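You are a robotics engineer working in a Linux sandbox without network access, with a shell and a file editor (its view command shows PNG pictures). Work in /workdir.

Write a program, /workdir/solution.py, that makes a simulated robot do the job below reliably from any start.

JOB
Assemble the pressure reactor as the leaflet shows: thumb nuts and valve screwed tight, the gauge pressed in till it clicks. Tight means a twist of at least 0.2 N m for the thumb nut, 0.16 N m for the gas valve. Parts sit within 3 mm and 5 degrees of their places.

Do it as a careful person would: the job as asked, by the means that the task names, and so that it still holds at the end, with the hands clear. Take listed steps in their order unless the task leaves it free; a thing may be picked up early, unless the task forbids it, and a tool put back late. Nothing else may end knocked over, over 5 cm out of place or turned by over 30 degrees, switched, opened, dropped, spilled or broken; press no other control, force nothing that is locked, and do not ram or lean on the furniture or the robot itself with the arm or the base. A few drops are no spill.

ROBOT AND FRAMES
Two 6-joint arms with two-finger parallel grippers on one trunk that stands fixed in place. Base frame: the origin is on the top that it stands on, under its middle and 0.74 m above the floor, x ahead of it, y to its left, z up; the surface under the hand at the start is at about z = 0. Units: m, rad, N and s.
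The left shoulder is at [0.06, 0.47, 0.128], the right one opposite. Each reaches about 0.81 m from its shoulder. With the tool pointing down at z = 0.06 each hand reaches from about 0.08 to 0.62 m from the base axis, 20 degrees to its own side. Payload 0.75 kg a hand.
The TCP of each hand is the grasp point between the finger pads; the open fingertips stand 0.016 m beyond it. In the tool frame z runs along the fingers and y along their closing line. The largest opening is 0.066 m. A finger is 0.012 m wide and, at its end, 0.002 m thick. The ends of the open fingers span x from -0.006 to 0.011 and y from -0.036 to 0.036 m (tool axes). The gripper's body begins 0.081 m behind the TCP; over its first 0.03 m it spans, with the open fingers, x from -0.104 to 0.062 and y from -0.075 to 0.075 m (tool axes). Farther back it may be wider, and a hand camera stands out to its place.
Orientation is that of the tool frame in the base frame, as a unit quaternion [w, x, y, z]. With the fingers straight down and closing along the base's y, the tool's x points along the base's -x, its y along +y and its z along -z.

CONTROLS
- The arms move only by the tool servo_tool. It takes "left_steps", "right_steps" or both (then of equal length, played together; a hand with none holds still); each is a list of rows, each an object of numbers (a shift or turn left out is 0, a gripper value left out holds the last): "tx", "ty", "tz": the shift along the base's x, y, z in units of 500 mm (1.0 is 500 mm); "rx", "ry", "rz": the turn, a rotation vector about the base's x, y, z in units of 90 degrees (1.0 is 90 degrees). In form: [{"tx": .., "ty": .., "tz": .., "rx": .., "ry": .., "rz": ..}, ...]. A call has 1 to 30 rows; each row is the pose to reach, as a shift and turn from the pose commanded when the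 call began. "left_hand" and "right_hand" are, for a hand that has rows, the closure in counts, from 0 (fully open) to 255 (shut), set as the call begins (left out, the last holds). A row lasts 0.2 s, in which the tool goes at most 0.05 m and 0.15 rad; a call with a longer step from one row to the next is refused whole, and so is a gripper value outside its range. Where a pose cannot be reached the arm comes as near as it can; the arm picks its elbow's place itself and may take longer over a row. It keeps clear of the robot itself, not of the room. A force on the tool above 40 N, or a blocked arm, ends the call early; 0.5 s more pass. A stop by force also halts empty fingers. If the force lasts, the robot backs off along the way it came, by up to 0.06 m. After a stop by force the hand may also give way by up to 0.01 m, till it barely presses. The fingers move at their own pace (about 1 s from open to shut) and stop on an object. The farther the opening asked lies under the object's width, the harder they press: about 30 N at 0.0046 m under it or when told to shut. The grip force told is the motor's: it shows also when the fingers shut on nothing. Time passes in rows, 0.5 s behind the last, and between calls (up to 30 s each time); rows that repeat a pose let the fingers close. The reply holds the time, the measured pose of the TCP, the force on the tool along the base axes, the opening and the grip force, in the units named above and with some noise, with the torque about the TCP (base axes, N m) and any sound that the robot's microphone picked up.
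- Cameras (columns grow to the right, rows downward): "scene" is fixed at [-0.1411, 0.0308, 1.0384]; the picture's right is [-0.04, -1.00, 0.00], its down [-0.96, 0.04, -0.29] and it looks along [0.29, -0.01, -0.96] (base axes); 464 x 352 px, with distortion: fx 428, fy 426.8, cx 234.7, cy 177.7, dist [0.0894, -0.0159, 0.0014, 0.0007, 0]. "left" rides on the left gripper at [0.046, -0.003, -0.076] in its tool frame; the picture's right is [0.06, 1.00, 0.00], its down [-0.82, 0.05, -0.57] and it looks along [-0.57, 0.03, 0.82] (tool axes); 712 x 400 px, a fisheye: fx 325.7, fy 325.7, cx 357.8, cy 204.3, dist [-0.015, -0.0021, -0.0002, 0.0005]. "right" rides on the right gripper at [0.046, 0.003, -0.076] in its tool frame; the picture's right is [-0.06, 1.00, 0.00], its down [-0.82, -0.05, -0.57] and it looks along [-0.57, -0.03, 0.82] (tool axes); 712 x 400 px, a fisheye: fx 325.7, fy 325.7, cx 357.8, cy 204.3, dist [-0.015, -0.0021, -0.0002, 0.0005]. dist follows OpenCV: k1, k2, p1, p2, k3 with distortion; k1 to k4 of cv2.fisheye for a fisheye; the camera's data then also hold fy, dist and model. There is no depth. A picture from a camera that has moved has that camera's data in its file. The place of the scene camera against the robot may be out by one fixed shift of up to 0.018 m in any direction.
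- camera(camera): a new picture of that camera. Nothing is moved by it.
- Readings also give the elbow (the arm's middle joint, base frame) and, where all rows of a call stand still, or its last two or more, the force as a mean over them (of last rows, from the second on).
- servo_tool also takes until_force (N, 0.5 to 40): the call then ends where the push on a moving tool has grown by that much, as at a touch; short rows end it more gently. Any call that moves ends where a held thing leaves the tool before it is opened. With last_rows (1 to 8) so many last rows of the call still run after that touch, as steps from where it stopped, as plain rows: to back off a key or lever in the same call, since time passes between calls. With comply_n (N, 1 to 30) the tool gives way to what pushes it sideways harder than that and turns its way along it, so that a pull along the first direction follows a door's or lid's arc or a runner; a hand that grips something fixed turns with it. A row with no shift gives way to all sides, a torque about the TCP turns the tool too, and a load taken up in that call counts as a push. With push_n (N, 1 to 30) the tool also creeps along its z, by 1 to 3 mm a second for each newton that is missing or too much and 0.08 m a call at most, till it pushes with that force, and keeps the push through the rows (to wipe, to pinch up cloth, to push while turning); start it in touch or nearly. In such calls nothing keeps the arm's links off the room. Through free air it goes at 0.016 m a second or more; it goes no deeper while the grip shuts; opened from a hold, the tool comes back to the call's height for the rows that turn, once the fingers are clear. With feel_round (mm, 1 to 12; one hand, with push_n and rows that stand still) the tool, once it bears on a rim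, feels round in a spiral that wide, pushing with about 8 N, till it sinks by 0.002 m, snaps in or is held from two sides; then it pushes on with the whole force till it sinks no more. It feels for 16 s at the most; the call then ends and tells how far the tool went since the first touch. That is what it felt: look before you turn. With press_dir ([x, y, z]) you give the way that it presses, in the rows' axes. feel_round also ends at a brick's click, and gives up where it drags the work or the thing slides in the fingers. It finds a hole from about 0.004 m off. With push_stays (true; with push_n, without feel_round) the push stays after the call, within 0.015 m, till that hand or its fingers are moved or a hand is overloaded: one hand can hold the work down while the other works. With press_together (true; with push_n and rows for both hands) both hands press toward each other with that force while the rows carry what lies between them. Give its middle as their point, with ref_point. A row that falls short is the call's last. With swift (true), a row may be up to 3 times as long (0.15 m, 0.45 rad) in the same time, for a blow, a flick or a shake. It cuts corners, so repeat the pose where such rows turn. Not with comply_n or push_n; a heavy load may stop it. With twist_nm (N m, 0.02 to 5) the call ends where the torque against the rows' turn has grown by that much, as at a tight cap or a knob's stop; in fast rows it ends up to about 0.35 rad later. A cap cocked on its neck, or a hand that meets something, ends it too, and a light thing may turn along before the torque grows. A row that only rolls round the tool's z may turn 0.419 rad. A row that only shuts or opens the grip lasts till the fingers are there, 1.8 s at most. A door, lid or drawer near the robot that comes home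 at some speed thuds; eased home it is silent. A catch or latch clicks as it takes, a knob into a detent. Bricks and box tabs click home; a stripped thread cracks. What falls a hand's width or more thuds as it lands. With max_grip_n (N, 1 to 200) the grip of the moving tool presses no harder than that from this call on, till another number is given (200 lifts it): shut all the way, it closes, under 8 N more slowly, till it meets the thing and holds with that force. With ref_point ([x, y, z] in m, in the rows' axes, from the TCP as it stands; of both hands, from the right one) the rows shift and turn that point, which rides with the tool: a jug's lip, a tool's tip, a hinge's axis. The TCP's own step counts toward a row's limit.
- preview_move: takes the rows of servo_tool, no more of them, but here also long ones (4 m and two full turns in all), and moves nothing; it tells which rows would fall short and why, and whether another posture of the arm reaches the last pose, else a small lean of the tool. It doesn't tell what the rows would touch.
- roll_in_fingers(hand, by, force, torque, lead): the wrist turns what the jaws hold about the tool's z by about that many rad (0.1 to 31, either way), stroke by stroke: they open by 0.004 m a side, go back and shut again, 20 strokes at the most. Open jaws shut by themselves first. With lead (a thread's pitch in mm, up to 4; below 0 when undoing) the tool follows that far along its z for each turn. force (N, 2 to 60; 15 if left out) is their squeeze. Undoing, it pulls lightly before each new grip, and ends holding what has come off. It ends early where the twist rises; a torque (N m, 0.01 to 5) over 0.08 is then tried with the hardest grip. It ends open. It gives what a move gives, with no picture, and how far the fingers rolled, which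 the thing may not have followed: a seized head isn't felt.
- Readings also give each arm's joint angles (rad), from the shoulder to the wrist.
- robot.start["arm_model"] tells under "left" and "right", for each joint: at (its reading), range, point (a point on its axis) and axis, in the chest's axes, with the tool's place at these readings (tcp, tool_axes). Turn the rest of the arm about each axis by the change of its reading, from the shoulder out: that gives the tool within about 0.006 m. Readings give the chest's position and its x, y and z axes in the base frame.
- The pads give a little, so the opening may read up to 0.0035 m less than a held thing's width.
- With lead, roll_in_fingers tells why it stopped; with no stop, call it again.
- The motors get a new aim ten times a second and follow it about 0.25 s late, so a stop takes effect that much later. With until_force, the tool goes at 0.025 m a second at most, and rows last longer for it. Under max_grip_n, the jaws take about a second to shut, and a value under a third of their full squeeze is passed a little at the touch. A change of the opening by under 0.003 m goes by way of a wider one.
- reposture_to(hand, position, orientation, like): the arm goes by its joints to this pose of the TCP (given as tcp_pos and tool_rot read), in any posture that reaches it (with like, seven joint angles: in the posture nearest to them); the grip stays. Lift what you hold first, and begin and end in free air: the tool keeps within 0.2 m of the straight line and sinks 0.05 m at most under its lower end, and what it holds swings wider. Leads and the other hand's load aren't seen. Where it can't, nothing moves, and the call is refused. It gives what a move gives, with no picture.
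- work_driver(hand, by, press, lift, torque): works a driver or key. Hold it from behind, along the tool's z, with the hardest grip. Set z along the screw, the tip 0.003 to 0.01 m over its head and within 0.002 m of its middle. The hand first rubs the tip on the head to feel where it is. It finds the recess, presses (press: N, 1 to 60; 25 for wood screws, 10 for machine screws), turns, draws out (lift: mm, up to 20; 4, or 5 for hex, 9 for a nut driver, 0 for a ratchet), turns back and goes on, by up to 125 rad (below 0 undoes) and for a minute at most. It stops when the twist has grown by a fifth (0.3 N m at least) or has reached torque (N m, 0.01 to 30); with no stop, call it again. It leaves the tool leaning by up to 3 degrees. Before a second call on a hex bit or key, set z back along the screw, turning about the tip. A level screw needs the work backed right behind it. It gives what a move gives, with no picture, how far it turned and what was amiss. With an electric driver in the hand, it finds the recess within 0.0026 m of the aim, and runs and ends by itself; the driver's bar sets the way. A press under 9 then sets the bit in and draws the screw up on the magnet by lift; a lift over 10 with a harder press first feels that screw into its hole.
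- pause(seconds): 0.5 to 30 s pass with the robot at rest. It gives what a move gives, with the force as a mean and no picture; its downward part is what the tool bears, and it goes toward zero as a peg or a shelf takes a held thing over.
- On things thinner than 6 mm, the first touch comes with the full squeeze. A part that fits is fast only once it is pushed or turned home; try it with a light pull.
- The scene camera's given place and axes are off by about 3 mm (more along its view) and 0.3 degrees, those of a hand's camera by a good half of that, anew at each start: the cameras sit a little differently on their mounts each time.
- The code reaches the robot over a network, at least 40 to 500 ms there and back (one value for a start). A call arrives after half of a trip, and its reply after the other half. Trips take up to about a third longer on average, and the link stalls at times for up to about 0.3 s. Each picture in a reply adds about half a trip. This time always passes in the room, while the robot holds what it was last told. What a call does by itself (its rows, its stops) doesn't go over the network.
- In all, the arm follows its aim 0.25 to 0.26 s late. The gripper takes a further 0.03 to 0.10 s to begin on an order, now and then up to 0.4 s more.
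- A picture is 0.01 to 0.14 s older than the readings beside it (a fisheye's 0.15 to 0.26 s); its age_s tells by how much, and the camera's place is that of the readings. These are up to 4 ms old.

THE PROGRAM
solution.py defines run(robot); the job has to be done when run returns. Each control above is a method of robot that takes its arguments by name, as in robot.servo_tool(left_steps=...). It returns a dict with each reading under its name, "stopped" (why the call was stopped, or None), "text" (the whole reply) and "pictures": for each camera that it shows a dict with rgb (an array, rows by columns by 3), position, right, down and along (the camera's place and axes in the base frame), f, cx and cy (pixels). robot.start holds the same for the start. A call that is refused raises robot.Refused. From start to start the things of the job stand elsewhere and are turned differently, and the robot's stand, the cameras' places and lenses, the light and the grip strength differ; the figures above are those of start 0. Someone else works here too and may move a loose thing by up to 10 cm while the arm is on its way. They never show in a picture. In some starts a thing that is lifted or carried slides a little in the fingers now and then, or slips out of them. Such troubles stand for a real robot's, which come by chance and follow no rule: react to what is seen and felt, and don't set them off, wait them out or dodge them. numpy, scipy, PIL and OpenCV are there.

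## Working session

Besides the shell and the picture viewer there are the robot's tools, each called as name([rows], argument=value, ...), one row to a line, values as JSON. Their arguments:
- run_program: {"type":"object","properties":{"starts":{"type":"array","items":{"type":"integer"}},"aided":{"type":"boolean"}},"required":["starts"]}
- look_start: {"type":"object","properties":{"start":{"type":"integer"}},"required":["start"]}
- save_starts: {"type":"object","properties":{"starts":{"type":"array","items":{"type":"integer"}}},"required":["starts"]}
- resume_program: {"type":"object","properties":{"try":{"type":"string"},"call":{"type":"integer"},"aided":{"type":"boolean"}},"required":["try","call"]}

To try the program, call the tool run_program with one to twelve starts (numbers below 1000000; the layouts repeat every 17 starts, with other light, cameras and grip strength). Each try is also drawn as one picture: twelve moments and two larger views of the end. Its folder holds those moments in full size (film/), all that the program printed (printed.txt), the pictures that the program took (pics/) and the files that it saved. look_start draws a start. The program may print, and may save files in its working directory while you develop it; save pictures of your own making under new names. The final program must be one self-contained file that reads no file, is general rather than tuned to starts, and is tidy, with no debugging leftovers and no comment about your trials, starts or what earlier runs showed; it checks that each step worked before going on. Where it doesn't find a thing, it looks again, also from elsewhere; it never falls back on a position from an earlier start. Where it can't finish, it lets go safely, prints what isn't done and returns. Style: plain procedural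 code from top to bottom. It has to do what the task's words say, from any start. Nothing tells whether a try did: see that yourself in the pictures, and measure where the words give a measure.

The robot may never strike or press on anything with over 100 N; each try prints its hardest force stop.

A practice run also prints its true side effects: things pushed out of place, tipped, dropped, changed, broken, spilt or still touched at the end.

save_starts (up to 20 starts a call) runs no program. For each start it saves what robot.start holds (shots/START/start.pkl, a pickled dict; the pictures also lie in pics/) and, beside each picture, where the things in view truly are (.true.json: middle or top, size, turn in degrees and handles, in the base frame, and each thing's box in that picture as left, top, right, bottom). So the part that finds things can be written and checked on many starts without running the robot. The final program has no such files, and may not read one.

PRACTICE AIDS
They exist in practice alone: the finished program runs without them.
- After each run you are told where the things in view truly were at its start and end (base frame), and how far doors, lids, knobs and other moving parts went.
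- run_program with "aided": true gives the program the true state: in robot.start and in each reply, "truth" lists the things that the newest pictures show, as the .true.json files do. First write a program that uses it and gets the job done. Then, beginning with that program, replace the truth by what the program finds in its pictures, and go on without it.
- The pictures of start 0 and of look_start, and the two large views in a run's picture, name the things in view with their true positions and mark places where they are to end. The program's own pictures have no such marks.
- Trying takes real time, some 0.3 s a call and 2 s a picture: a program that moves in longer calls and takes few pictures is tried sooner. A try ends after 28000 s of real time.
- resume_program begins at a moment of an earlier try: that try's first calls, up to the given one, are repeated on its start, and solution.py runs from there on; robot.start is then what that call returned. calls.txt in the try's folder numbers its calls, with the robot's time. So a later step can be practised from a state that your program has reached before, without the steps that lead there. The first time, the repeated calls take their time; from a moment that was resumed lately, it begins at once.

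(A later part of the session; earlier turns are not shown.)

run_program(starts=[153,150,148,151,152,159,154,145,147,156,144,158], aided=true)

```text
start 153: the program ran to its end; ended at 1373 s after 559 calls; force stops 0; side effects: none; picture: runs/041_start153/film.png
truly, at the start (base frame, m): white liner middle [0.181, 0.331, 0.046], turned 105.0 degrees; liner lid middle [0.477, 0.231, 0.008], turned 62.0 degrees; red gasket middle [0.142, 0.156, 0.029], turned -86.0 degrees; reactor head middle [0.252, 0.164, 0.041], turned -86.0 degrees; thumb nut middle [0.086, -0.203, 0.016], turned -143.0 degrees; thumb nut middle [0.208, -0.339, 0.016], turned -116.0 degrees; thumb nut middle [0.147, 0.04, 0.016], turned 89.0 degrees; thumb nut middle [0.268, 0.029, 0.016], turned 34.0 degrees; gas valve middle [0.119, -0.143, 0.03], turned 107.0 degrees; pressure gauge middle [0.177, -0.368, 0.019], turned -23.0 degrees; leaflet middle [0.475, -0.202, 0.133], turned -88.0 degrees; parts board middle [0.207, 0.16, 0.016], turned -86.0 degrees; parts board middle [0.215, -0.26, 0.012], turned -90.0 degrees
truly, at the end (base frame, m): white liner middle [0.181, 0.331, 0.046], turned 105.0 degrees; liner lid middle [0.477, 0.231, 0.008], turned 62.0 degrees; red gasket middle [0.142, 0.156, 0.029], turned -86.0 degrees; reactor head middle [0.252, 0.164, 0.041], turned -86.0 degrees; thumb nut middle [0.086, -0.203, 0.016], turned -143.0 degrees; thumb nut middle [0.208, -0.339, 0.016], turned -116.0 degrees; thumb nut middle [0.147, 0.04, 0.016], turned 89.0 degrees; thumb nut middle [0.268, 0.029, 0.016], turned 34.0 degrees; gas valve middle [0.119, -0.143, 0.03], turned 107.0 degrees; pressure gauge middle [0.292, -0.469, 0.019], turned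 53.0 degrees; parts board middle [0.215, -0.26, 0.012], turned -90.0 degrees; yellow sample tube middle [0.207, -0.565, 0.101], turned -90.0 degrees; parts board middle [0.207, 0.16, 0.016], turned -86.0 degrees; green sample tube middle [0.259, -0.565, 0.101], turned -90.0 degrees; red sample tube middle [0.311, -0.565, 0.101], turned -90.0 degrees; blue sample tube middle [0.363, -0.565, 0.101], turned -90.0 degrees

start 150: the program ran to its end; ended at 1346 s after 547 calls; force stops 0; side effects: none; picture: runs/041_start150/film.png
truly, at the start (base frame, m): white liner middle [0.218, 0.326, 0.046], turned -33.0 degrees; liner lid middle [0.392, 0.235, 0.008], turned 104.0 degrees; red gasket middle [0.125, 0.186, 0.029], turned -105.0 degrees; reactor head middle [0.231, 0.158, 0.041], turned -105.0 degrees; thumb nut middle [0.25, -0.235, 0.028], turned 24.0 degrees; thumb nut middle [0.197, -0.369, 0.016], turned 137.0 degrees; thumb nut middle [0.142, -0.162, 0.016], turned 142.0 degrees; thumb nut middle [0.356, -0.143, 0.016], turned -176.0 degrees; gas valve middle [0.145, 0.031, 0.03], turned -74.0 degrees; pressure gauge middle [0.019, -0.338, 0.031], turned 152.0 degrees; leaflet middle [0.484, -0.14, 0.133], turned -90.0 degrees; parts board middle [0.188, 0.169, 0.016], turned -105.0 degrees; parts board middle [0.209, -0.265, 0.012], turned -91.0 degrees
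truly, at the end (base frame, m): white liner middle [0.218, 0.326, 0.046], turned -33.0 degrees; liner lid middle [0.392, 0.235, 0.008], turned 104.0 degrees; red gasket middle [0.125, 0.186, 0.029], turned -105.0 degrees; reactor head middle [0.231, 0.158, 0.041], turned -105.0 degrees; thumb nut middle [0.25, -0.235, 0.028], turned 24.0 degrees; thumb nut middle [0.197, -0.369, 0.016], turned 137.0 degrees; thumb nut middle [0.142, -0.162, 0.016], turned 142.0 degrees; thumb nut middle [0.356, -0.143, 0.016], turned -176.0 degrees; gas valve middle [0.145, 0.031, 0.03], turned -74.0 degrees; pressure gauge middle [0.059, 0.015, 0.011], turned -128.0 degrees; parts board middle [0.209, -0.265, 0.012], turned -91.0 degrees; parts board middle [0.188, 0.169, 0.016], turned -105.0 degrees; yellow sample tube middle [0.207, -0.565, 0.101], turned -90.0 degrees; green sample tube middle [0.259, -0.565, 0.101], turned -90.0 degrees; red sample tube middle [0.311, -0.565, 0.101], turned -90.0 degrees; blue sample tube middle [0.363, -0.565, 0.101], turned -90.0 degrees

start 148: the program ran to its end; ended at 861 s after 301 calls; force stops 0; side effects: none; picture: runs/041_start148/film.png
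truly, at the start (base frame, m): white liner middle [0.204, 0.322, 0.046], turned 60.0 degrees; liner lid middle [0.295, 0.303, 0.008], turned -131.0 degrees; red gasket middle [0.111, 0.176, 0.029], turned -85.0 degrees; reactor head middle [0.221, 0.185, 0.041], turned -85.0 degrees; thumb nut middle [0.233, -0.317, 0.016], turned 178.0 degrees; thumb nut middle [0.351, -0.202, 0.016], turned -121.0 degrees; thumb nut middle [0.318, -0.054, 0.016], turned -25.0 degrees; thumb nut middle [0.309, -0.118, 0.016], turned -88.0 degrees; gas valve middle [0.046, -0.084, 0.03], turned 68.0 degrees; pressure gauge middle [0.296, 0.129, 0.022], turned 125.0 degrees; leaflet middle [0.484, -0.09, 0.133], turned -90.0 degrees; parts board middle [0.176, 0.182, 0.016], turned -85.0 degrees; parts board middle [0.2, -0.235, 0.012], turned -95.0 degrees; blue sample tube middle [0.363, -0.515, 0.101], turned -90.0 degrees; red sample tube middle [0.311, -0.515, 0.101], turned -90.0 degrees; green sample tube middle [0.259, -0.515, 0.101], turned -90.0 degrees
truly, at the end (base frame, m): white liner middle [0.337, 0.202, 0.022], turned -97.0 degrees; liner lid middle [0.295, 0.303, 0.008], turned -131.0 degrees; red gasket middle [0.111, 0.176, 0.029], turned -85.0 degrees; reactor head middle [0.221, 0.185, 0.041], turned -85.0 degrees; thumb nut middle [0.233, -0.317, 0.016], turned 178.0 degrees; thumb nut middle [0.351, -0.202, 0.016], turned -121.0 degrees; thumb nut middle [0.318, -0.054, 0.016], turned -25.0 degrees; thumb nut middle [0.309, -0.118, 0.016], turned -88.0 degrees; gas valve middle [0.046, -0.084, 0.03], turned 68.0 degrees; pressure gauge middle [0.47, 0.207, 0.011], turned 8.0 degrees; yellow sample tube middle [0.207, -0.515, 0.101], turned -90.0 degrees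; parts board middle [0.2, -0.235, 0.012], turned -95.0 degrees; green sample tube middle [0.259, -0.515, 0.101], turned -90.0 degrees; parts board middle [0.176, 0.182, 0.016], turned -85.0 degrees; red sample tube middle [0.311, -0.515, 0.101], turned -90.0 degrees; blue sample tube middle [0.363, -0.515, 0.101], turned -90.0 degrees

start 151: the program ran to its end; ended at 812 s after 342 calls; force stops 0; side effects: none; picture: runs/041_start151/film.png
truly, at the start (base frame, m): white liner middle [0.51, 0.324, 0.046], turned 79.0 degrees; liner lid middle [0.504, 0.217, 0.008], turned 148.0 degrees; red gasket middle [0.224, 0.189, 0.029], turned -98.0 degrees; reactor head middle [0.333, 0.175, 0.041], turned -97.0 degrees; thumb nut middle [0.338, -0.303, 0.016], turned -112.0 degrees; thumb nut middle [0.385, -0.124, 0.016], turned -164.0 degrees; thumb nut middle [0.154, -0.038, 0.013], turned 17.0 degrees; thumb nut middle [0.387, -0.262, 0.028], turned -155.0 degrees; gas valve middle [0.17, -0.278, 0.03], turned -141.0 degrees; pressure gauge middle [0.274, 0.082, 0.011], turned -96.0 degrees; parts board middle [0.315, -0.21, 0.012], turned -90.0 degrees; parts board middle [0.289, 0.18, 0.016], turned -98.0 degrees; leaflet middle [0.555, -0.147, 0.133], turned -89.0 degrees; yellow sample tube middle [0.307, -0.515, 0.101], turned -90.0 degrees; green sample tube middle [0.359, -0.515, 0.101], turned -90.0 degrees; red sample tube middle [0.411, -0.515, 0.101], turned -90.0 degrees
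truly, at the end (base frame, m): white liner middle [0.08, 0.071, 0.022], turned -24.0 degrees; liner lid middle [0.504, 0.217, 0.008], turned 148.0 degrees; red gasket middle [0.293, 0.077, 0.022], turned -21.0 degrees; reactor head middle [0.333, 0.175, 0.041], turned -97.0 degrees; thumb nut middle [0.338, -0.303, 0.016], turned -112.0 degrees; thumb nut middle [0.385, -0.124, 0.016], turned -164.0 degrees; thumb nut middle [0.154, -0.038, 0.013], turned 17.0 degrees; thumb nut middle [0.387, -0.262, 0.028], turned -155.0 degrees; gas valve middle [0.17, -0.278, 0.03], turned -141.0 degrees; pressure gauge middle [0.269, 0.059, 0.021], turned -141.0 degrees; yellow sample tube middle [0.307, -0.515, 0.101], turned -90.0 degrees; parts board middle [0.289, 0.18, 0.016], turned -98.0 degrees; parts board middle [0.315, -0.21, 0.012], turned -90.0 degrees; green sample tube middle [0.359, -0.515, 0.101], turned -90.0 degrees; red sample tube middle [0.411, -0.515, 0.101], turned -90.0 degrees; tube holder middle [0.385, -0.515, 0.026], turned -90.0 degrees

start 152: the program ran to its end; ended at 872 s after 325 calls; force stops 0; side effects: none; picture: runs/041_start152/film.png
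truly, at the start (base frame, m): white liner middle [0.312, 0.311, 0.046], turned -107.0 degrees; liner lid middle [0.033, 0.333, 0.008], turned -86.0 degrees; red gasket middle [0.058, 0.189, 0.029], turned -86.0 degrees; reactor head middle [0.168, 0.197, 0.041], turned -86.0 degrees; thumb nut middle [0.157, 0.081, 0.016], turned 94.0 degrees; thumb nut middle [0.196, -0.239, 0.028], turned 65.0 degrees; thumb nut middle [0.058, -0.202, 0.016], turned 22.0 degrees; gas valve middle [0.096, -0.053, 0.03], turned -13.0 degrees; pressure gauge middle [0.039, -0.243, 0.011], turned -117.0 degrees; blue sample tube middle [0.363, -0.515, 0.101], turned -90.0 degrees; red sample tube middle [0.311, -0.515, 0.101], turned -90.0 degrees; green sample tube middle [0.258, -0.515, 0.101], turned -90.0 degrees; yellow sample tube middle [0.207, -0.513, 0.101], turned -90.0 degrees; tube holder middle [0.285, -0.515, 0.026], turned -90.0 degrees; parts board middle [0.123, 0.194, 0.016], turned -86.0 degrees; leaflet middle [0.484, -0.8, 0.133], turned -90.0 degrees
truly, at the end (base frame, m): white liner middle [0.312, 0.311, 0.046], turned -107.0 degrees; liner lid middle [0.368, 0.24, 0.008], turned -63.0 degrees; red gasket middle [0.058, 0.188, 0.029], turned -85.0 degrees; reactor head middle [0.168, 0.197, 0.041], turned -86.0 degrees; thumb nut middle [0.157, 0.081, 0.016], turned 94.0 degrees; thumb nut middle [0.093, -0.296, 0.013], turned 74.0 degrees; thumb nut middle [0.058, -0.202, 0.016], turned 23.0 degrees; thumb nut middle [0.041, -0.078, 0.016], turned 175.0 degrees; gas valve middle [0.096, -0.053, 0.03], turned -13.0 degrees; pressure gauge middle [-0.074, -0.266, 0.019], turned -141.0 degrees; yellow sample tube middle [0.207, -0.513, 0.101], turned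 -90.0 degrees; green sample tube middle [0.258, -0.515, 0.101], turned -90.0 degrees; parts board middle [0.241, -0.238, 0.012], turned -120.0 degrees; parts board middle [0.123, 0.194, 0.016], turned -86.0 degrees; red sample tube middle [0.311, -0.515, 0.101], turned -90.0 degrees; blue sample tube middle [0.363, -0.515, 0.101], turned -90.0 degrees

start 159: the program ran to its end; ended at 829 s after 306 calls; force stops 1, the hardest at 52 N; side effects: none; picture: runs/041_start159/film.png
truly, at the start (base frame, m): white liner middle [0.413, 0.19, 0.046], turned -85.0 degrees; liner lid middle [0.093, -0.063, 0.008], turned -161.0 degrees; red gasket middle [0.149, 0.139, 0.029], turned -88.0 degrees; reactor head middle [0.259, 0.142, 0.041], turned -88.0 degrees; thumb nut middle [0.354, -0.014, 0.016], turned 145.0 degrees; thumb nut middle [0.06, -0.314, 0.016], turned -107.0 degrees; thumb nut middle [0.181, -0.138, 0.016], turned 18.0 degrees; thumb nut middle [0.147, -0.235, 0.028], turned -97.0 degrees; gas valve middle [0.129, -0.016, 0.03], turned 110.0 degrees; pressure gauge middle [0.065, -0.209, 0.038], turned -131.0 degrees; leaflet middle [0.484, -0.14, 0.133], turned -90.0 degrees; parts board middle [0.214, 0.141, 0.016], turned -88.0 degrees; parts board middle [0.227, -0.214, 0.012], turned -86.0 degrees
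truly, at the end (base frame, m): white liner middle [0.414, 0.189, 0.046], turned -85.0 degrees; liner lid middle [0.093, -0.063, 0.008], turned -161.0 degrees; red gasket middle [0.149, 0.139, 0.029], turned -88.0 degrees; reactor head middle [0.259, 0.142, 0.041], turned -88.0 degrees; thumb nut middle [0.354, -0.014, 0.016], turned 145.0 degrees; thumb nut middle [0.06, -0.314, 0.016], turned -107.0 degrees; thumb nut middle [0.279, 0.06, 0.012], turned -60.0 degrees; thumb nut middle [0.147, -0.235, 0.028], turned -97.0 degrees; gas valve middle [0.129, -0.016, 0.03], turned 110.0 degrees; pressure gauge middle [0.065, -0.209, 0.038], turned -131.0 degrees; parts board middle [0.227, -0.214, 0.012], turned -86.0 degrees; yellow sample tube middle [0.207, -0.565, 0.101], turned -90.0 degrees; parts board middle [0.214, 0.141, 0.016], turned -88.0 degrees; green sample tube middle [0.259, -0.565, 0.101], turned -90.0 degrees; red sample tube middle [0.311, -0.565, 0.101], turned -90.0 degrees; blue sample tube middle [0.363, -0.565, 0.101], turned -90.0 degrees

start 154: the program ran to its end; ended at 953 s after 352 calls; force stops 0; side effects: none; picture: runs/041_start154/film.png
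truly, at the start (base frame, m): white liner middle [0.364, 0.25, 0.046], turned 63.0 degrees; liner lid middle [0.244, 0.348, 0.008], turned 44.0 degrees; red gasket middle [0.109, 0.204, 0.029], turned -83.0 degrees; reactor head middle [0.219, 0.216, 0.041], turned -83.0 degrees; thumb nut middle [0.373, -0.093, 0.016], turned -71.0 degrees; thumb nut middle [0.076, -0.29, 0.016], turned 150.0 degrees; thumb nut middle [0.255, -0.22, 0.028], turned 149.0 degrees; thumb nut middle [0.136, 0.022, 0.016], turned -170.0 degrees; gas valve middle [0.331, -0.211, 0.03], turned 162.0 degrees; pressure gauge middle [0.193, -0.283, 0.038], turned -22.0 degrees; leaflet middle [0.505, -0.022, 0.133], turned -91.0 degrees; parts board middle [0.174, 0.211, 0.016], turned -83.0 degrees; parts board middle [0.18, -0.202, 0.012], turned -66.0 degrees; green sample tube middle [0.309, -0.515, 0.101], turned -90.0 degrees; red sample tube middle [0.361, -0.515, 0.101], turned -90.0 degrees; yellow sample tube middle [0.257, -0.515, 0.101], turned -90.0 degrees
truly, at the end (base frame, m): white liner middle [0.364, 0.25, 0.046], turned 63.0 degrees; liner lid middle [0.244, 0.348, 0.008], turned 44.0 degrees; red gasket middle [0.17, 0.107, 0.026], turned -5.0 degrees; reactor head middle [0.218, 0.217, 0.041], turned -84.0 degrees; thumb nut middle [0.373, -0.093, 0.016], turned -71.0 degrees; thumb nut middle [0.076, -0.29, 0.016], turned 150.0 degrees; thumb nut middle [0.196, -0.065, 0.012], turned 40.0 degrees; thumb nut middle [0.136, 0.022, 0.016], turned -170.0 degrees; gas valve middle [0.335, -0.188, 0.03], turned 15.0 degrees; pressure gauge middle [0.187, 0.074, 0.019], turned 166.0 degrees; parts board middle [0.174, 0.212, 0.016], turned -84.0 degrees; yellow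 sample tube middle [0.257, -0.515, 0.101], turned -90.0 degrees; parts board middle [0.18, -0.202, 0.012], turned -66.0 degrees; green sample tube middle [0.309, -0.515, 0.101], turned -90.0 degrees; red sample tube middle [0.361, -0.515, 0.101], turned -90.0 degrees; blue sample tube middle [0.413, -0.515, 0.101], turned -90.0 degrees

start 145: the program ran to its end; ended at 818 s after 334 calls; force stops 0; side effects: none; picture: runs/041_start145/film.png
truly, at the start (base frame, m): white liner middle [0.479, 0.374, 0.046], turned -167.0 degrees; liner lid middle [0.067, 0.311, 0.008], turned 95.0 degrees; red gasket middle [0.156, 0.133, 0.029], turned -79.0 degrees; reactor head middle [0.264, 0.154, 0.041], turned -79.0 degrees; thumb nut middle [0.043, -0.164, 0.016], turned -116.0 degrees; thumb nut middle [0.409, -0.16, 0.016], turned -78.0 degrees; thumb nut middle [0.309, -0.228, 0.013], turned -84.0 degrees; thumb nut middle [0.108, -0.169, 0.028], turned 75.0 degrees; gas valve middle [0.021, -0.249, 0.013], turned 103.0 degrees; pressure gauge middle [0.228, -0.315, 0.038], turned 10.0 degrees; leaflet middle [0.534, -0.09, 0.133], turned -90.0 degrees; parts board middle [0.175, -0.194, 0.012], turned -84.0 degrees; parts board middle [0.22, 0.146, 0.016], turned -79.0 degrees; green sample tube middle [0.309, -0.515, 0.101], turned -90.0 degrees; yellow sample tube middle [0.257, -0.515, 0.101], turned -90.0 degrees; red sample tube middle [0.361, -0.515, 0.101], turned -90.0 degrees
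truly, at the end (base frame, m): white liner middle [0.479, 0.374, 0.046], turned -167.0 degrees; liner lid middle [0.355, 0.102, 0.013], turned -46.0 degrees; red gasket middle [0.181, 0.033, 0.003], turned -124.0 degrees; reactor head middle [0.264, 0.154, 0.041], turned -79.0 degrees; thumb nut middle [0.0, -0.122, 0.013], turned -141.0 degrees; thumb nut middle [0.409, -0.16, 0.016], turned -78.0 degrees; thumb nut middle [0.277, -0.19, 0.024], turned -28.0 degrees; thumb nut middle [0.106, -0.17, 0.028], turned 74.0 degrees; gas valve middle [0.066, -0.087, 0.021], turned 163.0 degrees; pressure gauge middle [0.228, -0.315, 0.038], turned 10.0 degrees; yellow sample tube middle [0.257, -0.515, 0.101], turned -90.0 degrees; parts board middle [0.173, -0.196, 0.012], turned -84.0 degrees; green sample tube middle [0.309, -0.515, 0.101], turned -90.0 degrees; parts board middle [0.22, 0.146, 0.016], turned -79.0 degrees; red sample tube middle [0.361, -0.515, 0.101], turned -90.0 degrees; blue sample tube middle [0.413, -0.515, 0.101], turned -90.0 degrees

start 147: the program ran to its end; ended at 885 s after 337 calls; force stops 0; side effects: pr gasket is still touched; picture: runs/041_start147/film.png
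truly, at the start (base frame, m): white liner middle [0.331, 0.109, 0.046], turned -81.0 degrees; liner lid middle [0.079, 0.063, 0.008], turned 64.0 degrees; red gasket middle [0.205, 0.296, 0.029], turned -101.0 degrees; reactor head middle [0.312, 0.274, 0.041], turned -101.0 degrees; thumb nut middle [0.167, -0.273, 0.016], turned -163.0 degrees; thumb nut middle [0.063, -0.226, 0.013], turned 88.0 degrees; thumb nut middle [0.073, -0.113, 0.016], turned -119.0 degrees; thumb nut middle [0.309, -0.044, 0.012], turned 75.0 degrees; gas valve middle [0.237, -0.202, 0.042], turned -73.0 degrees; pressure gauge middle [0.077, -0.042, 0.038], turned 70.0 degrees; parts board middle [0.193, -0.171, 0.012], turned -92.0 degrees; leaflet middle [0.473, -0.046, 0.133], turned -90.0 degrees; parts board middle [0.268, 0.283, 0.016], turned -101.0 degrees; green sample tube middle [0.259, -0.465, 0.101], turned -90.0 degrees; yellow sample tube middle [0.207, -0.465, 0.101], turned -90.0 degrees; red sample tube middle [0.311, -0.465, 0.101], turned -90.0 degrees
truly, at the end (base frame, m): white liner middle [0.226, 0.149, 0.022], turned -52.0 degrees; liner lid middle [0.117, 0.338, 0.008], turned -72.0 degrees; red gasket middle [0.235, 0.041, 0.156], turned -70.0 degrees; reactor head middle [0.312, 0.275, 0.041], turned -102.0 degrees; thumb nut middle [0.167, -0.273, 0.016], turned -163.0 degrees; thumb nut middle [0.182, -0.116, 0.028], turned -169.0 degrees; thumb nut middle [0.073, -0.113, 0.016], turned -119.0 degrees; thumb nut middle [0.309, -0.044, 0.012], turned 75.0 degrees; gas valve middle [0.237, -0.202, 0.042], turned -73.0 degrees; pressure gauge middle [0.077, -0.042, 0.038], turned 70.0 degrees; yellow sample tube middle [0.207, -0.465, 0.101], turned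 -90.0 degrees; green sample tube middle [0.259, -0.465, 0.101], turned -90.0 degrees; leaflet middle [0.473, -0.046, 0.133], turned -90.0 degrees; parts board middle [0.193, -0.171, 0.012], turned -92.0 degrees; red sample tube middle [0.311, -0.465, 0.101], turned -90.0 degrees; parts board middle [0.268, 0.284, 0.016], turned -102.0 degrees

start 156: the program ran to its end; ended at 1008 s after 410 calls; force stops 0; side effects: pr valve was dropped, not set down; pr liner was dropped, not set down; pr gauge was dropped, not set down; picture: runs/041_start156/film.png
truly, at the start (base frame, m): white liner middle [0.225, 0.3, 0.046], turned -64.0 degrees; liner lid middle [0.454, 0.258, 0.008], turned -37.0 degrees; red gasket middle [0.25, 0.14, 0.029], turned -90.0 degrees; reactor head middle [0.36, 0.14, 0.041], turned -90.0 degrees; thumb nut middle [0.22, 0.043, 0.016], turned 39.0 degrees; thumb nut middle [0.29, -0.361, 0.028], turned 62.0 degrees; thumb nut middle [0.141, -0.126, 0.016], turned 29.0 degrees; thumb nut middle [0.455, -0.332, 0.016], turned -164.0 degrees; gas valve middle [0.125, -0.211, 0.02], turned 146.0 degrees; pressure gauge middle [0.385, -0.247, 0.038], turned 22.0 degrees; parts board middle [0.315, 0.14, 0.016], turned -90.0 degrees; parts board middle [0.249, -0.28, 0.012], turned -114.0 degrees; leaflet middle [0.584, -0.14, 0.133], turned -90.0 degrees
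truly, at the end (base frame, m): white liner middle [0.119, -0.004, 0.022], turned -68.0 degrees; liner lid middle [0.454, 0.258, 0.008], turned -37.0 degrees; red gasket middle [0.251, 0.141, 0.029], turned -97.0 degrees; reactor head middle [0.36, 0.14, 0.041], turned -90.0 degrees; thumb nut middle [0.218, 0.057, 0.015], turned 19.0 degrees; thumb nut middle [0.29, -0.361, 0.028], turned 62.0 degrees; thumb nut middle [0.103, -0.173, 0.016], turned -106.0 degrees; thumb nut middle [0.485, -0.382, 0.016], turned -126.0 degrees; gas valve middle [0.394, -0.237, 0.013], turned 14.0 degrees; pressure gauge middle [0.293, 0.123, 0.035], turned -12.0 degrees; parts board middle [0.248, -0.28, 0.012], turned -114.0 degrees; yellow sample tube middle [0.307, -0.565, 0.101], turned -90.0 degrees; parts board middle [0.315, 0.14, 0.016], turned -90.0 degrees; green sample tube middle [0.359, -0.565, 0.101], turned -90.0 degrees; red sample tube middle [0.411, -0.565, 0.101], turned -90.0 degrees; blue sample tube middle [0.463, -0.565, 0.101], turned -90.0 degrees

start 144: the program ran to its end; ended at 877 s after 348 calls; force stops 0; side effects: none; picture: runs/041_start144/film.png
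truly, at the start (base frame, m): white liner middle [0.344, 0.298, 0.046], turned 75.0 degrees; liner lid middle [0.106, 0.323, 0.008], turned -150.0 degrees; red gasket middle [0.222, 0.168, 0.029], turned -96.0 degrees; reactor head middle [0.332, 0.155, 0.041], turned -96.0 degrees; thumb nut middle [0.155, 0.022, 0.016], turned -81.0 degrees; thumb nut middle [0.257, -0.118, 0.012], turned 73.0 degrees; thumb nut middle [0.099, -0.266, 0.016], turned 13.0 degrees; thumb nut middle [0.151, -0.118, 0.016], turned 77.0 degrees; gas valve middle [0.207, -0.179, 0.042], turned -49.0 degrees; pressure gauge middle [0.214, -0.301, 0.038], turned 171.0 degrees; parts board middle [0.287, 0.16, 0.016], turned -96.0 degrees; parts board middle [0.253, -0.236, 0.012], turned -104.0 degrees; leaflet middle [0.52, -0.027, 0.133], turned -91.0 degrees
truly, at the end (base frame, m): white liner middle [0.217, 0.086, 0.036], turned -62.0 degrees; liner lid middle [0.191, 0.082, 0.008], turned -81.0 degrees; red gasket middle [0.21, 0.187, 0.027], turned 4.0 degrees; reactor head middle [0.332, 0.155, 0.041], turned -96.0 degrees; thumb nut middle [0.155, 0.022, 0.016], turned -81.0 degrees; thumb nut middle [0.054, -0.144, 0.016], turned -143.0 degrees; thumb nut middle [0.099, -0.266, 0.016], turned 13.0 degrees; thumb nut middle [0.151, -0.116, 0.016], turned 77.0 degrees; gas valve middle [0.085, -0.215, 0.03], turned -147.0 degrees; pressure gauge middle [0.214, -0.301, 0.038], turned 171.0 degrees; yellow sample tube middle [0.257, -0.515, 0.101], turned -90.0 degrees; parts board middle [0.253, -0.236, 0.012], turned -104.0 degrees; green sample tube middle [0.309, -0.515, 0.101], turned -90.0 degrees; parts board middle [0.287, 0.16, 0.016], turned -96.0 degrees; red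 sample tube middle [0.361, -0.515, 0.101], turned -90.0 degrees; blue sample tube middle [0.413, -0.515, 0.101], turned -90.0 degrees

start 158: the program ran to its end; ended at 904 s after 335 calls; force stops 1, the hardest at 40 N; side effects: none; picture: runs/041_start158/film.png
truly, at the start (base frame, m): white liner middle [0.464, 0.234, 0.046], turned 25.0 degrees; liner lid middle [0.132, 0.091, 0.008], turned 98.0 degrees; red gasket middle [0.226, 0.169, 0.029], turned -85.0 degrees; reactor head middle [0.336, 0.178, 0.041], turned -85.0 degrees; thumb nut middle [0.297, -0.293, 0.016], turned -8.0 degrees; thumb nut middle [0.249, -0.118, 0.016], turned 41.0 degrees; thumb nut middle [0.142, 0.055, 0.016], turned -165.0 degrees; thumb nut middle [0.109, -0.254, 0.016], turned 8.0 degrees; gas valve middle [0.358, -0.05, 0.03], turned 160.0 degrees; pressure gauge middle [0.252, -0.187, 0.05], turned -137.0 degrees; parts board middle [0.291, 0.174, 0.016], turned -85.0 degrees; parts board middle [0.265, -0.21, 0.012], turned -90.0 degrees; leaflet middle [0.534, -0.09, 0.133], turned -90.0 degrees
truly, at the end (base frame, m): white liner middle [0.078, 0.198, 0.046], turned -165.0 degrees; liner lid middle [0.015, 0.159, 0.008], turned 67.0 degrees; red gasket middle [0.235, 0.063, 0.01], turned 138.0 degrees; reactor head middle [0.336, 0.178, 0.041], turned -85.0 degrees; thumb nut middle [0.297, -0.293, 0.016], turned -8.0 degrees; thumb nut middle [0.249, -0.118, 0.016], turned 41.0 degrees; thumb nut middle [0.103, 0.018, 0.016], turned 58.0 degrees; thumb nut middle [0.109, -0.254, 0.016], turned 8.0 degrees; gas valve middle [0.358, -0.05, 0.03], turned 160.0 degrees; pressure gauge middle [0.252, -0.187, 0.05], turned -137.0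 degrees; yellow sample tube middle [0.257, -0.515, 0.101], turned -90.0 degrees; green sample tube middle [0.309, -0.515, 0.101], turned -90.0 degrees; parts board middle [0.265, -0.21, 0.012], turned -90.0 degrees; parts board middle [0.291, 0.174, 0.016], turned -85.0 degrees; red sample tube middle [0.361, -0.515, 0.101], turned -90.0 degrees; blue sample tube middle [0.413, -0.515, 0.101], turned -90.0 degrees
```

```bash
cd /workdir; for s in 153 150 148 151 152 159 154 145 147 156 144 158; do echo == $s; grep -h "SETBACK\|False\|Trace\|Error\|TEXT\|DRAG\|SHOWN\|None TRUE" runs/041_start$s/log.txt | grep -v "thud\|grip" | sed 's/TRUE.*\(\[.*\]\), \([0-9]*\))\]$/\1 \2/' | cut -c1-130 | awk '{k=$4 $5 $6 $7 $8 $9; if(k!=p) print; p=k}' | head -14; done
```

```text
== 153
64 t158 c84 SHOWN gauge seat [  3.   -0.5 223.4] tilt 0.2 [0.235, -0.06, 0.262] 1
79 t192 c92 find gauge None [0.292, -0.469, 0.019] 64
131 t332 c137 SETBACK in search the gauge wasn't found
178 t449 c160 find gauge None [0.292, -0.469, 0.019] 64
178 t449 c160 SETBACK in search the gauge wasn't found
225 t566 c176 find gauge None [0.292, -0.469, 0.019] 64
225 t566 c176 SETBACK in search the gauge wasn't found
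272 t676 c192 find gauge None [0.292, -0.469, 0.019] 64
272 t676 c192 SETBACK in search the gauge wasn't found
319 t786 c209 find gauge None [0.292, -0.469, 0.019] 64
319 t786 c209 SETBACK in search the gauge wasn't found
366 t897 c225 find gauge None [0.292, -0.469, 0.019] 64
366 t897 c225 SETBACK in search the gauge wasn't found
413 t1007 c242 find gauge None [0.292, -0.469, 0.019] 64
== 150
87 t220 c89 SHOWN gauge seat [ -0.9  -0.9 222.6] tilt 0.7 [0.234, -0.06, 0.258] 0
105 t276 c103 SETBACK in pick the gauge isn't where it was
115 t302 c112 find gauge None [0.059, 0.015, 0.011] 90
166 t435 c140 SETBACK in search the gauge wasn't found
213 t549 c152 find gauge None [0.059, 0.015, 0.011] 90
213 t549 c152 SETBACK in search the gauge wasn't found
260 t659 c165 find gauge None [0.059, 0.015, 0.011] 90
260 t659 c165 SETBACK in search the gauge wasn't found
307 t772 c178 find gauge None [0.059, 0.015, 0.011] 90
307 t772 c178 SETBACK in search the gauge wasn't found
354 t882 c189 find gauge None [0.059, 0.015, 0.011] 90
354 t882 c189 SETBACK in search the gauge wasn't found
401 t992 c202 find gauge None [0.059, 0.015, 0.011] 90
401 t992 c202 SETBACK in search the gauge wasn't found
== 148
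91 t245 c97 SHOWN gauge seat [  0.2   2.4 227.9] tilt 0.9 [0.235, -0.01, 0.264] 1
106 t280 c107 find gauge None [0.427, 0.313, 0.011] 90
207 t598 c164 SHOWN gauge seat [  0.1  -3.8 220.3] tilt 3.1 [0.233, -0.013, 0.256] 2
234 t666 c168 SHOWN liner seat [ -2.3   1.7 129.5] tilt 1.5 [0.232, -0.009, 0.174] 1
287 t818 c188 SHOWN liner seat [ -0.6   2.3 122.3] tilt 2.1 [0.235, -0.01, 0.166] 1
== 151
91 t224 c96 SHOWN gauge seat [  1.1   1.1 225.2] tilt 2.1 [0.336, -0.009, 0.262] 1
107 t258 c105 find gauge None [0.227, -0.133, 0.023] 83
177 t438 c147 SHOWN gauge seat [ -0.6  -2.9 221. ] tilt 1.0 [0.334, -0.01, 0.256] 0
208 t512 c152 SHOWN liner seat [ -1.3  -0.2 131.2] tilt 0.7 [0.334, -0.01, 0.175] 1
272 t659 c168 SHOWN liner seat [  0.3   0.8 125.9] tilt 0.8 [0.335, -0.009, 0.169] 0
300 t719 c173 SHOWN gasket seat [  0.2  -1.5 147. ] tilt 1.8 [0.335, -0.012, 0.149] 2
331 t786 c180 SHOWN gasket seat [  0.3   2.3 142.7] tilt 1.4 [0.335, -0.008, 0.145] 1
== 152
65 t168 c82 SHOWN gauge seat [ -0.4  -0.8 227.4] tilt 1.4 [0.236, -0.011, 0.264] 2
97 t252 c93 SHOWN gauge seat [  0.4  -1.4 219.4] tilt 1.7 [0.235, -0.01, 0.255] 2
126 t325 c98 SHOWN lid seat [  2.9   0.7 132.7] tilt 2.0 [0.238, -0.009, 0.14] 1
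185 t496 c136 SHOWN lid seat [  0.1   0.1 132.9] tilt 0.3 [0.235, -0.01, 0.139] 1
198 t529 c138 SETBACK in pick the nut isn't where it was
221 t587 c143 SHOWN first nut seat [ -2.   -3.6 157.4] tilt 4.3 [0.041, -0.078, 0.016] 0
244 t654 c162 SETBACK in pick the fingers missed the first nut
314 t840 c201 SHOWN first nut seat [ -0.6  -1.9 159.3] tilt 2.2 [0.041, -0.078, 0.016] 0
== 159
46 t96 c85 DRAG second nut right [ 174.7 -141.2   48.4] 15 [-47.   17.1   0. ]
60 t161 c96 DRAG second nut right [ 173.5 -139.1   47.9] 15 [-47.   17.1   0. ]
73 t204 c108 DRAG second nut right [ 168.9 -140.2   48. ] 15 [-47.   17.1   0. ]
88 t255 c120 DRAG second nut right [ 160.5 -135.4   48. ] 15 [-47.   17.1   0. ]
101 t295 c132 DRAG second nut right [ 169.4 -136.    48.5] 15 [-47.   17.1   0. ]
114 t338 c145 DRAG second nut right [ 168.6 -136.9   47.6] 15 [-47.   17.1   0. ]
127 t382 c156 DRAG second nut right [ 171.6 -138.9   48. ] 15 [-50.   0.   0.]
140 t426 c167 DRAG second nut right [ 125.3 -136.7   48.5] 0 [-47.   17.1   0. ]
170 t515 c180 TEXT servo_tool ['stopped in row 7 (right hand): the force on the tool passed its limit at 52 N (the readings are fr
226 t643 c197 SHOWN second nut seat [ -0.8   3.8 153. ] tilt 4.5 [0.147, -0.235, 0.028] 0
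261 t725 c205 SHOWN second nut seat [ -2.2   3.5 162.1] tilt 3.9 [0.147, -0.235, 0.028] 0
295 t802 c212 SHOWN liner seat [ -1.1   1.  133.2] tilt 1.1 [0.234, -0.06, 0.178] 1
== 154
64 t180 c79 SHOWN gauge seat [  3.1  -1.9 233.9] tilt 1.1 [0.286, -0.012, 0.269] 1
99 t271 c91 SHOWN gauge seat [ -5.3   4.7 223. ] tilt 0.6 [0.278, -0.008, 0.259] 1
131 t365 c107 SHOWN valve seat [ -1.   -2.4 181.7] tilt 1.1 [0.293, -0.012, 0.21] 1
170 t469 c125 SHOWN valve seat [ -0.3   0.4 183.6] tilt 1.7 [0.293, -0.008, 0.213] 1
198 t537 c130 SHOWN gasket seat [ -3.1   0.2 148. ] tilt 1.2 [0.282, -0.009, 0.15] 0
230 t620 c135 SHOWN gasket seat [  0.8   1.2 148.6] tilt 1.2 [0.286, -0.009, 0.151] 0
262 t690 c140 SHOWN second nut seat [  0.8  -0.9 153.3] tilt 5.0 [0.136, 0.022, 0.016] 0
289 t767 c160 SETBACK in pick the fingers missed the second nut
340 t920 c186 SHOWN second nut seat [ -3.6   1.9 148.4] tilt 3.1 [0.136, 0.022, 0.016] 0
== 145
52 t138 c82 SETBACK in pick the valve isn't where it was
68 t180 c92 SETBACK in pick the fingers missed the valve
96 t252 c105 SHOWN valve seat [ -4.1  -1.1 173.4] tilt 2.4 [0.283, -0.019, 0.202] 5
133 t342 c122 SHOWN valve seat [  1.5  -2.6 166.3] tilt 3.4 [0.279, -0.013, 0.195] 2
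160 t406 c127 SHOWN fourth nut seat [  0.9  -2.3 149.9] tilt 4.0 [0.108, -0.17, 0.028] 0
196 t485 c135 SHOWN fourth nut seat [  1.5   0.2 155.6] tilt 2.1 [0.106, -0.17, 0.028] 0
227 t561 c139 SHOWN gasket seat [  0.5   0.3 149.1] tilt 0.6 [0.285, -0.01, 0.152] 1
262 t646 c145 SHOWN gasket seat [ -2.2   1.6 141.9] tilt 1.6 [0.283, -0.008, 0.144] 1
291 t714 c149 SHOWN lid seat [ -2.3  -0.7 139.7] tilt 0.9 [0.283, -0.01, 0.147] 1
323 t789 c155 SHOWN lid seat [  1.3   0.2 134.8] tilt 1.6 [0.286, -0.009, 0.142] 1
== 147
63 t170 c78 SHOWN third nut seat [  0.7  -1.2 152.8] tilt 2.2 [0.309, -0.044, 0.012] 74
99 t259 c87 SHOWN third nut seat [ -1.5   0.2 150.9] tilt 1.9 [0.309, -0.044, 0.012] 74
126 t329 c96 SHOWN lid seat [  1.    1.8 141.8] tilt 0.6 [0.236, 0.042, 0.149] 2
162 t415 c104 SHOWN lid seat [  2.    0.6 138.4] tilt 4.3 [0.237, 0.041, 0.145] 2
193 t484 c110 SHOWN liner seat [ -1.6   2.5 131.4] tilt 1.2 [0.234, 0.042, 0.176] 0
220 t555 c123 SETBACK in send a part slipped out of the fingers
274 t690 c138 SHOWN liner seat [ -0.5   2.1 126.5] tilt 0.9 [0.235, 0.041, 0.17] 0
302 t768 c144 SHOWN gasket seat [ -1.2  -0.2 140.5] tilt 1.6 [0.234, 0.04, 0.143] 2
303 t776 c146 SETBACK in travel the left arm has no free way
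313 t806 c159 STEP lose_it ('gasket',) False
314 t810 c160 SETBACK in travel the left arm has no free way
328 t848 c173 STEP recover (True,) False
328 t848 c174 SETBACK in travel the left arm has no free way
337 t885 c194 STEP clear_hands () False
== 156
68 t171 c91 SHOWN valve seat [  2.   -0.7 176.6] tilt 1.1 [0.344, -0.063, 0.207] 3
107 t258 c105 SHOWN valve seat [ -1.8  -5.4 170.2] tilt 2.3 [0.336, -0.072, 0.199] 1
137 t335 c114 SHOWN liner seat [ -1.9  -2.7 130.8] tilt 0.7 [0.333, -0.063, 0.174] 0
198 t478 c135 SHOWN liner seat [ -2.1  -3.1 131.4] tilt 1.5 [0.334, -0.062, 0.175] 1
212 t509 c137 SETBACK in pick the gauge isn't where it was
257 t615 c149 SETBACK in pick the fingers missed the gauge
287 t686 c160 SHOWN gauge seat [  0.    3.  221.7] tilt 1.0 [0.333, -0.054, 0.257] 2
303 t722 c167 find gauge None [0.168, 0.097, 0.011] 90
398 t978 c211 SHOWN gauge seat [ -5.2  -1.3 222.8] tilt 4.4 [0.33, -0.06, 0.259] 3
== 144
64 t165 c82 SHOWN fourth nut seat [ -1.3  -2.4 150.5] tilt 2.1 [0.151, -0.118, 0.016] 0
95 t241 c93 SHOWN fourth nut seat [ -0.8   0.3 159.5] tilt 1.5 [0.151, -0.118, 0.016] 0
122 t308 c98 SHOWN lid seat [  0.5   1.2 143.1] tilt 1.6 [0.285, -0.008, 0.15] 1
153 t382 c106 SHOWN lid seat [ -1.    0.8 134.8] tilt 2.4 [0.284, -0.009, 0.142] 1
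182 t454 c117 SHOWN valve seat [  1.1  -1.4 173.5] tilt 1.7 [0.288, -0.02, 0.202] 1
245 t620 c146 SHOWN valve seat [ -1.7   1.  178.4] tilt 2.9 [0.277, -0.014, 0.207] 2
274 t692 c151 SHOWN liner seat [ -0.7   2.6 129.4] tilt 0.5 [0.284, -0.007, 0.174] 0
309 t778 c161 SHOWN liner seat [  2.7   2.3 128.1] tilt 1.5 [0.287, -0.008, 0.172] 1
337 t850 c165 SHOWN gasket seat [  2.3   1.  140.9] tilt 1.6 [0.287, -0.009, 0.143] 1
== 158
64 t180 c82 SHOWN gasket seat [  1.1   1.1 140.3] tilt 3.6 [0.286, -0.009, 0.143] 3
66 t187 c82 TEXT servo_tool ['stopped in row 5 (left hand): the force on the tool passed its limit at 40 N (the readings are from 
100 t274 c91 SHOWN gasket seat [  2.7   0.8 142.3] tilt 1.7 [0.288, -0.009, 0.145] 1
128 t353 c101 SHOWN liner seat [  0.4   0.6 129.9] tilt 0.6 [0.285, -0.01, 0.174] 1
145 t395 c108 SETBACK in travel the left arm has no free way
195 t522 c137 SHOWN liner seat [  1.2  -0.2 131.5] tilt 0.5 [0.286, -0.01, 0.176] 1
224 t600 c143 SHOWN lid seat [  0.5  -0.2 143.4] tilt 0.7 [0.285, -0.01, 0.15] 0
239 t640 c147 find lid None [0.138, 0.08, 0.021] 66
299 t814 c176 SETBACK in glide the left arm is at the end of its reach
323 t870 c184 SHOWN lid seat [  0.7  -2.5 139.6] tilt 6.0 [0.285, -0.012, 0.147] 6
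```

```bash
cd /workdir && ls && wc -l src/*.py && ls runs | tail -30
```

```text
body.py
boxfit.py
cal1.py
cal2.py
dev.py
exp.py
kin.py
lg.py
mk.sh
mont.py
pics
runs
shape.py
shots
solution.py
src
src_bak_0113
src_bak_038
start0
tmp
vis0.py
  148 src/a_geom.py
  144 src/b_shapes.py
  122 src/c_camera.py
  162 src/d_fit.py
  163 src/e_find.py
  136 src/f_clear.py
  201 src/g_motion.py
   92 src/h_look.py
   71 src/i_stock.py
  219 src/j_plan.py
  300 src/k_handle.py
  120 src/l_screw.py
   62 src/m_main.py
 1940 total
037_start115
037_start118
038_start132
038_start133
038_start134
038_start135
038_start136
038_start137
038_start138
038_start139
038_start140
038_start141
038_start142
038_start143
039_start0
040_start0
040_start4
040_start9
041_start144
041_start145
041_start147
041_start148
041_start150
041_start151
041_start152
041_start153
041_start154
041_start156
041_start158
041_start159
```

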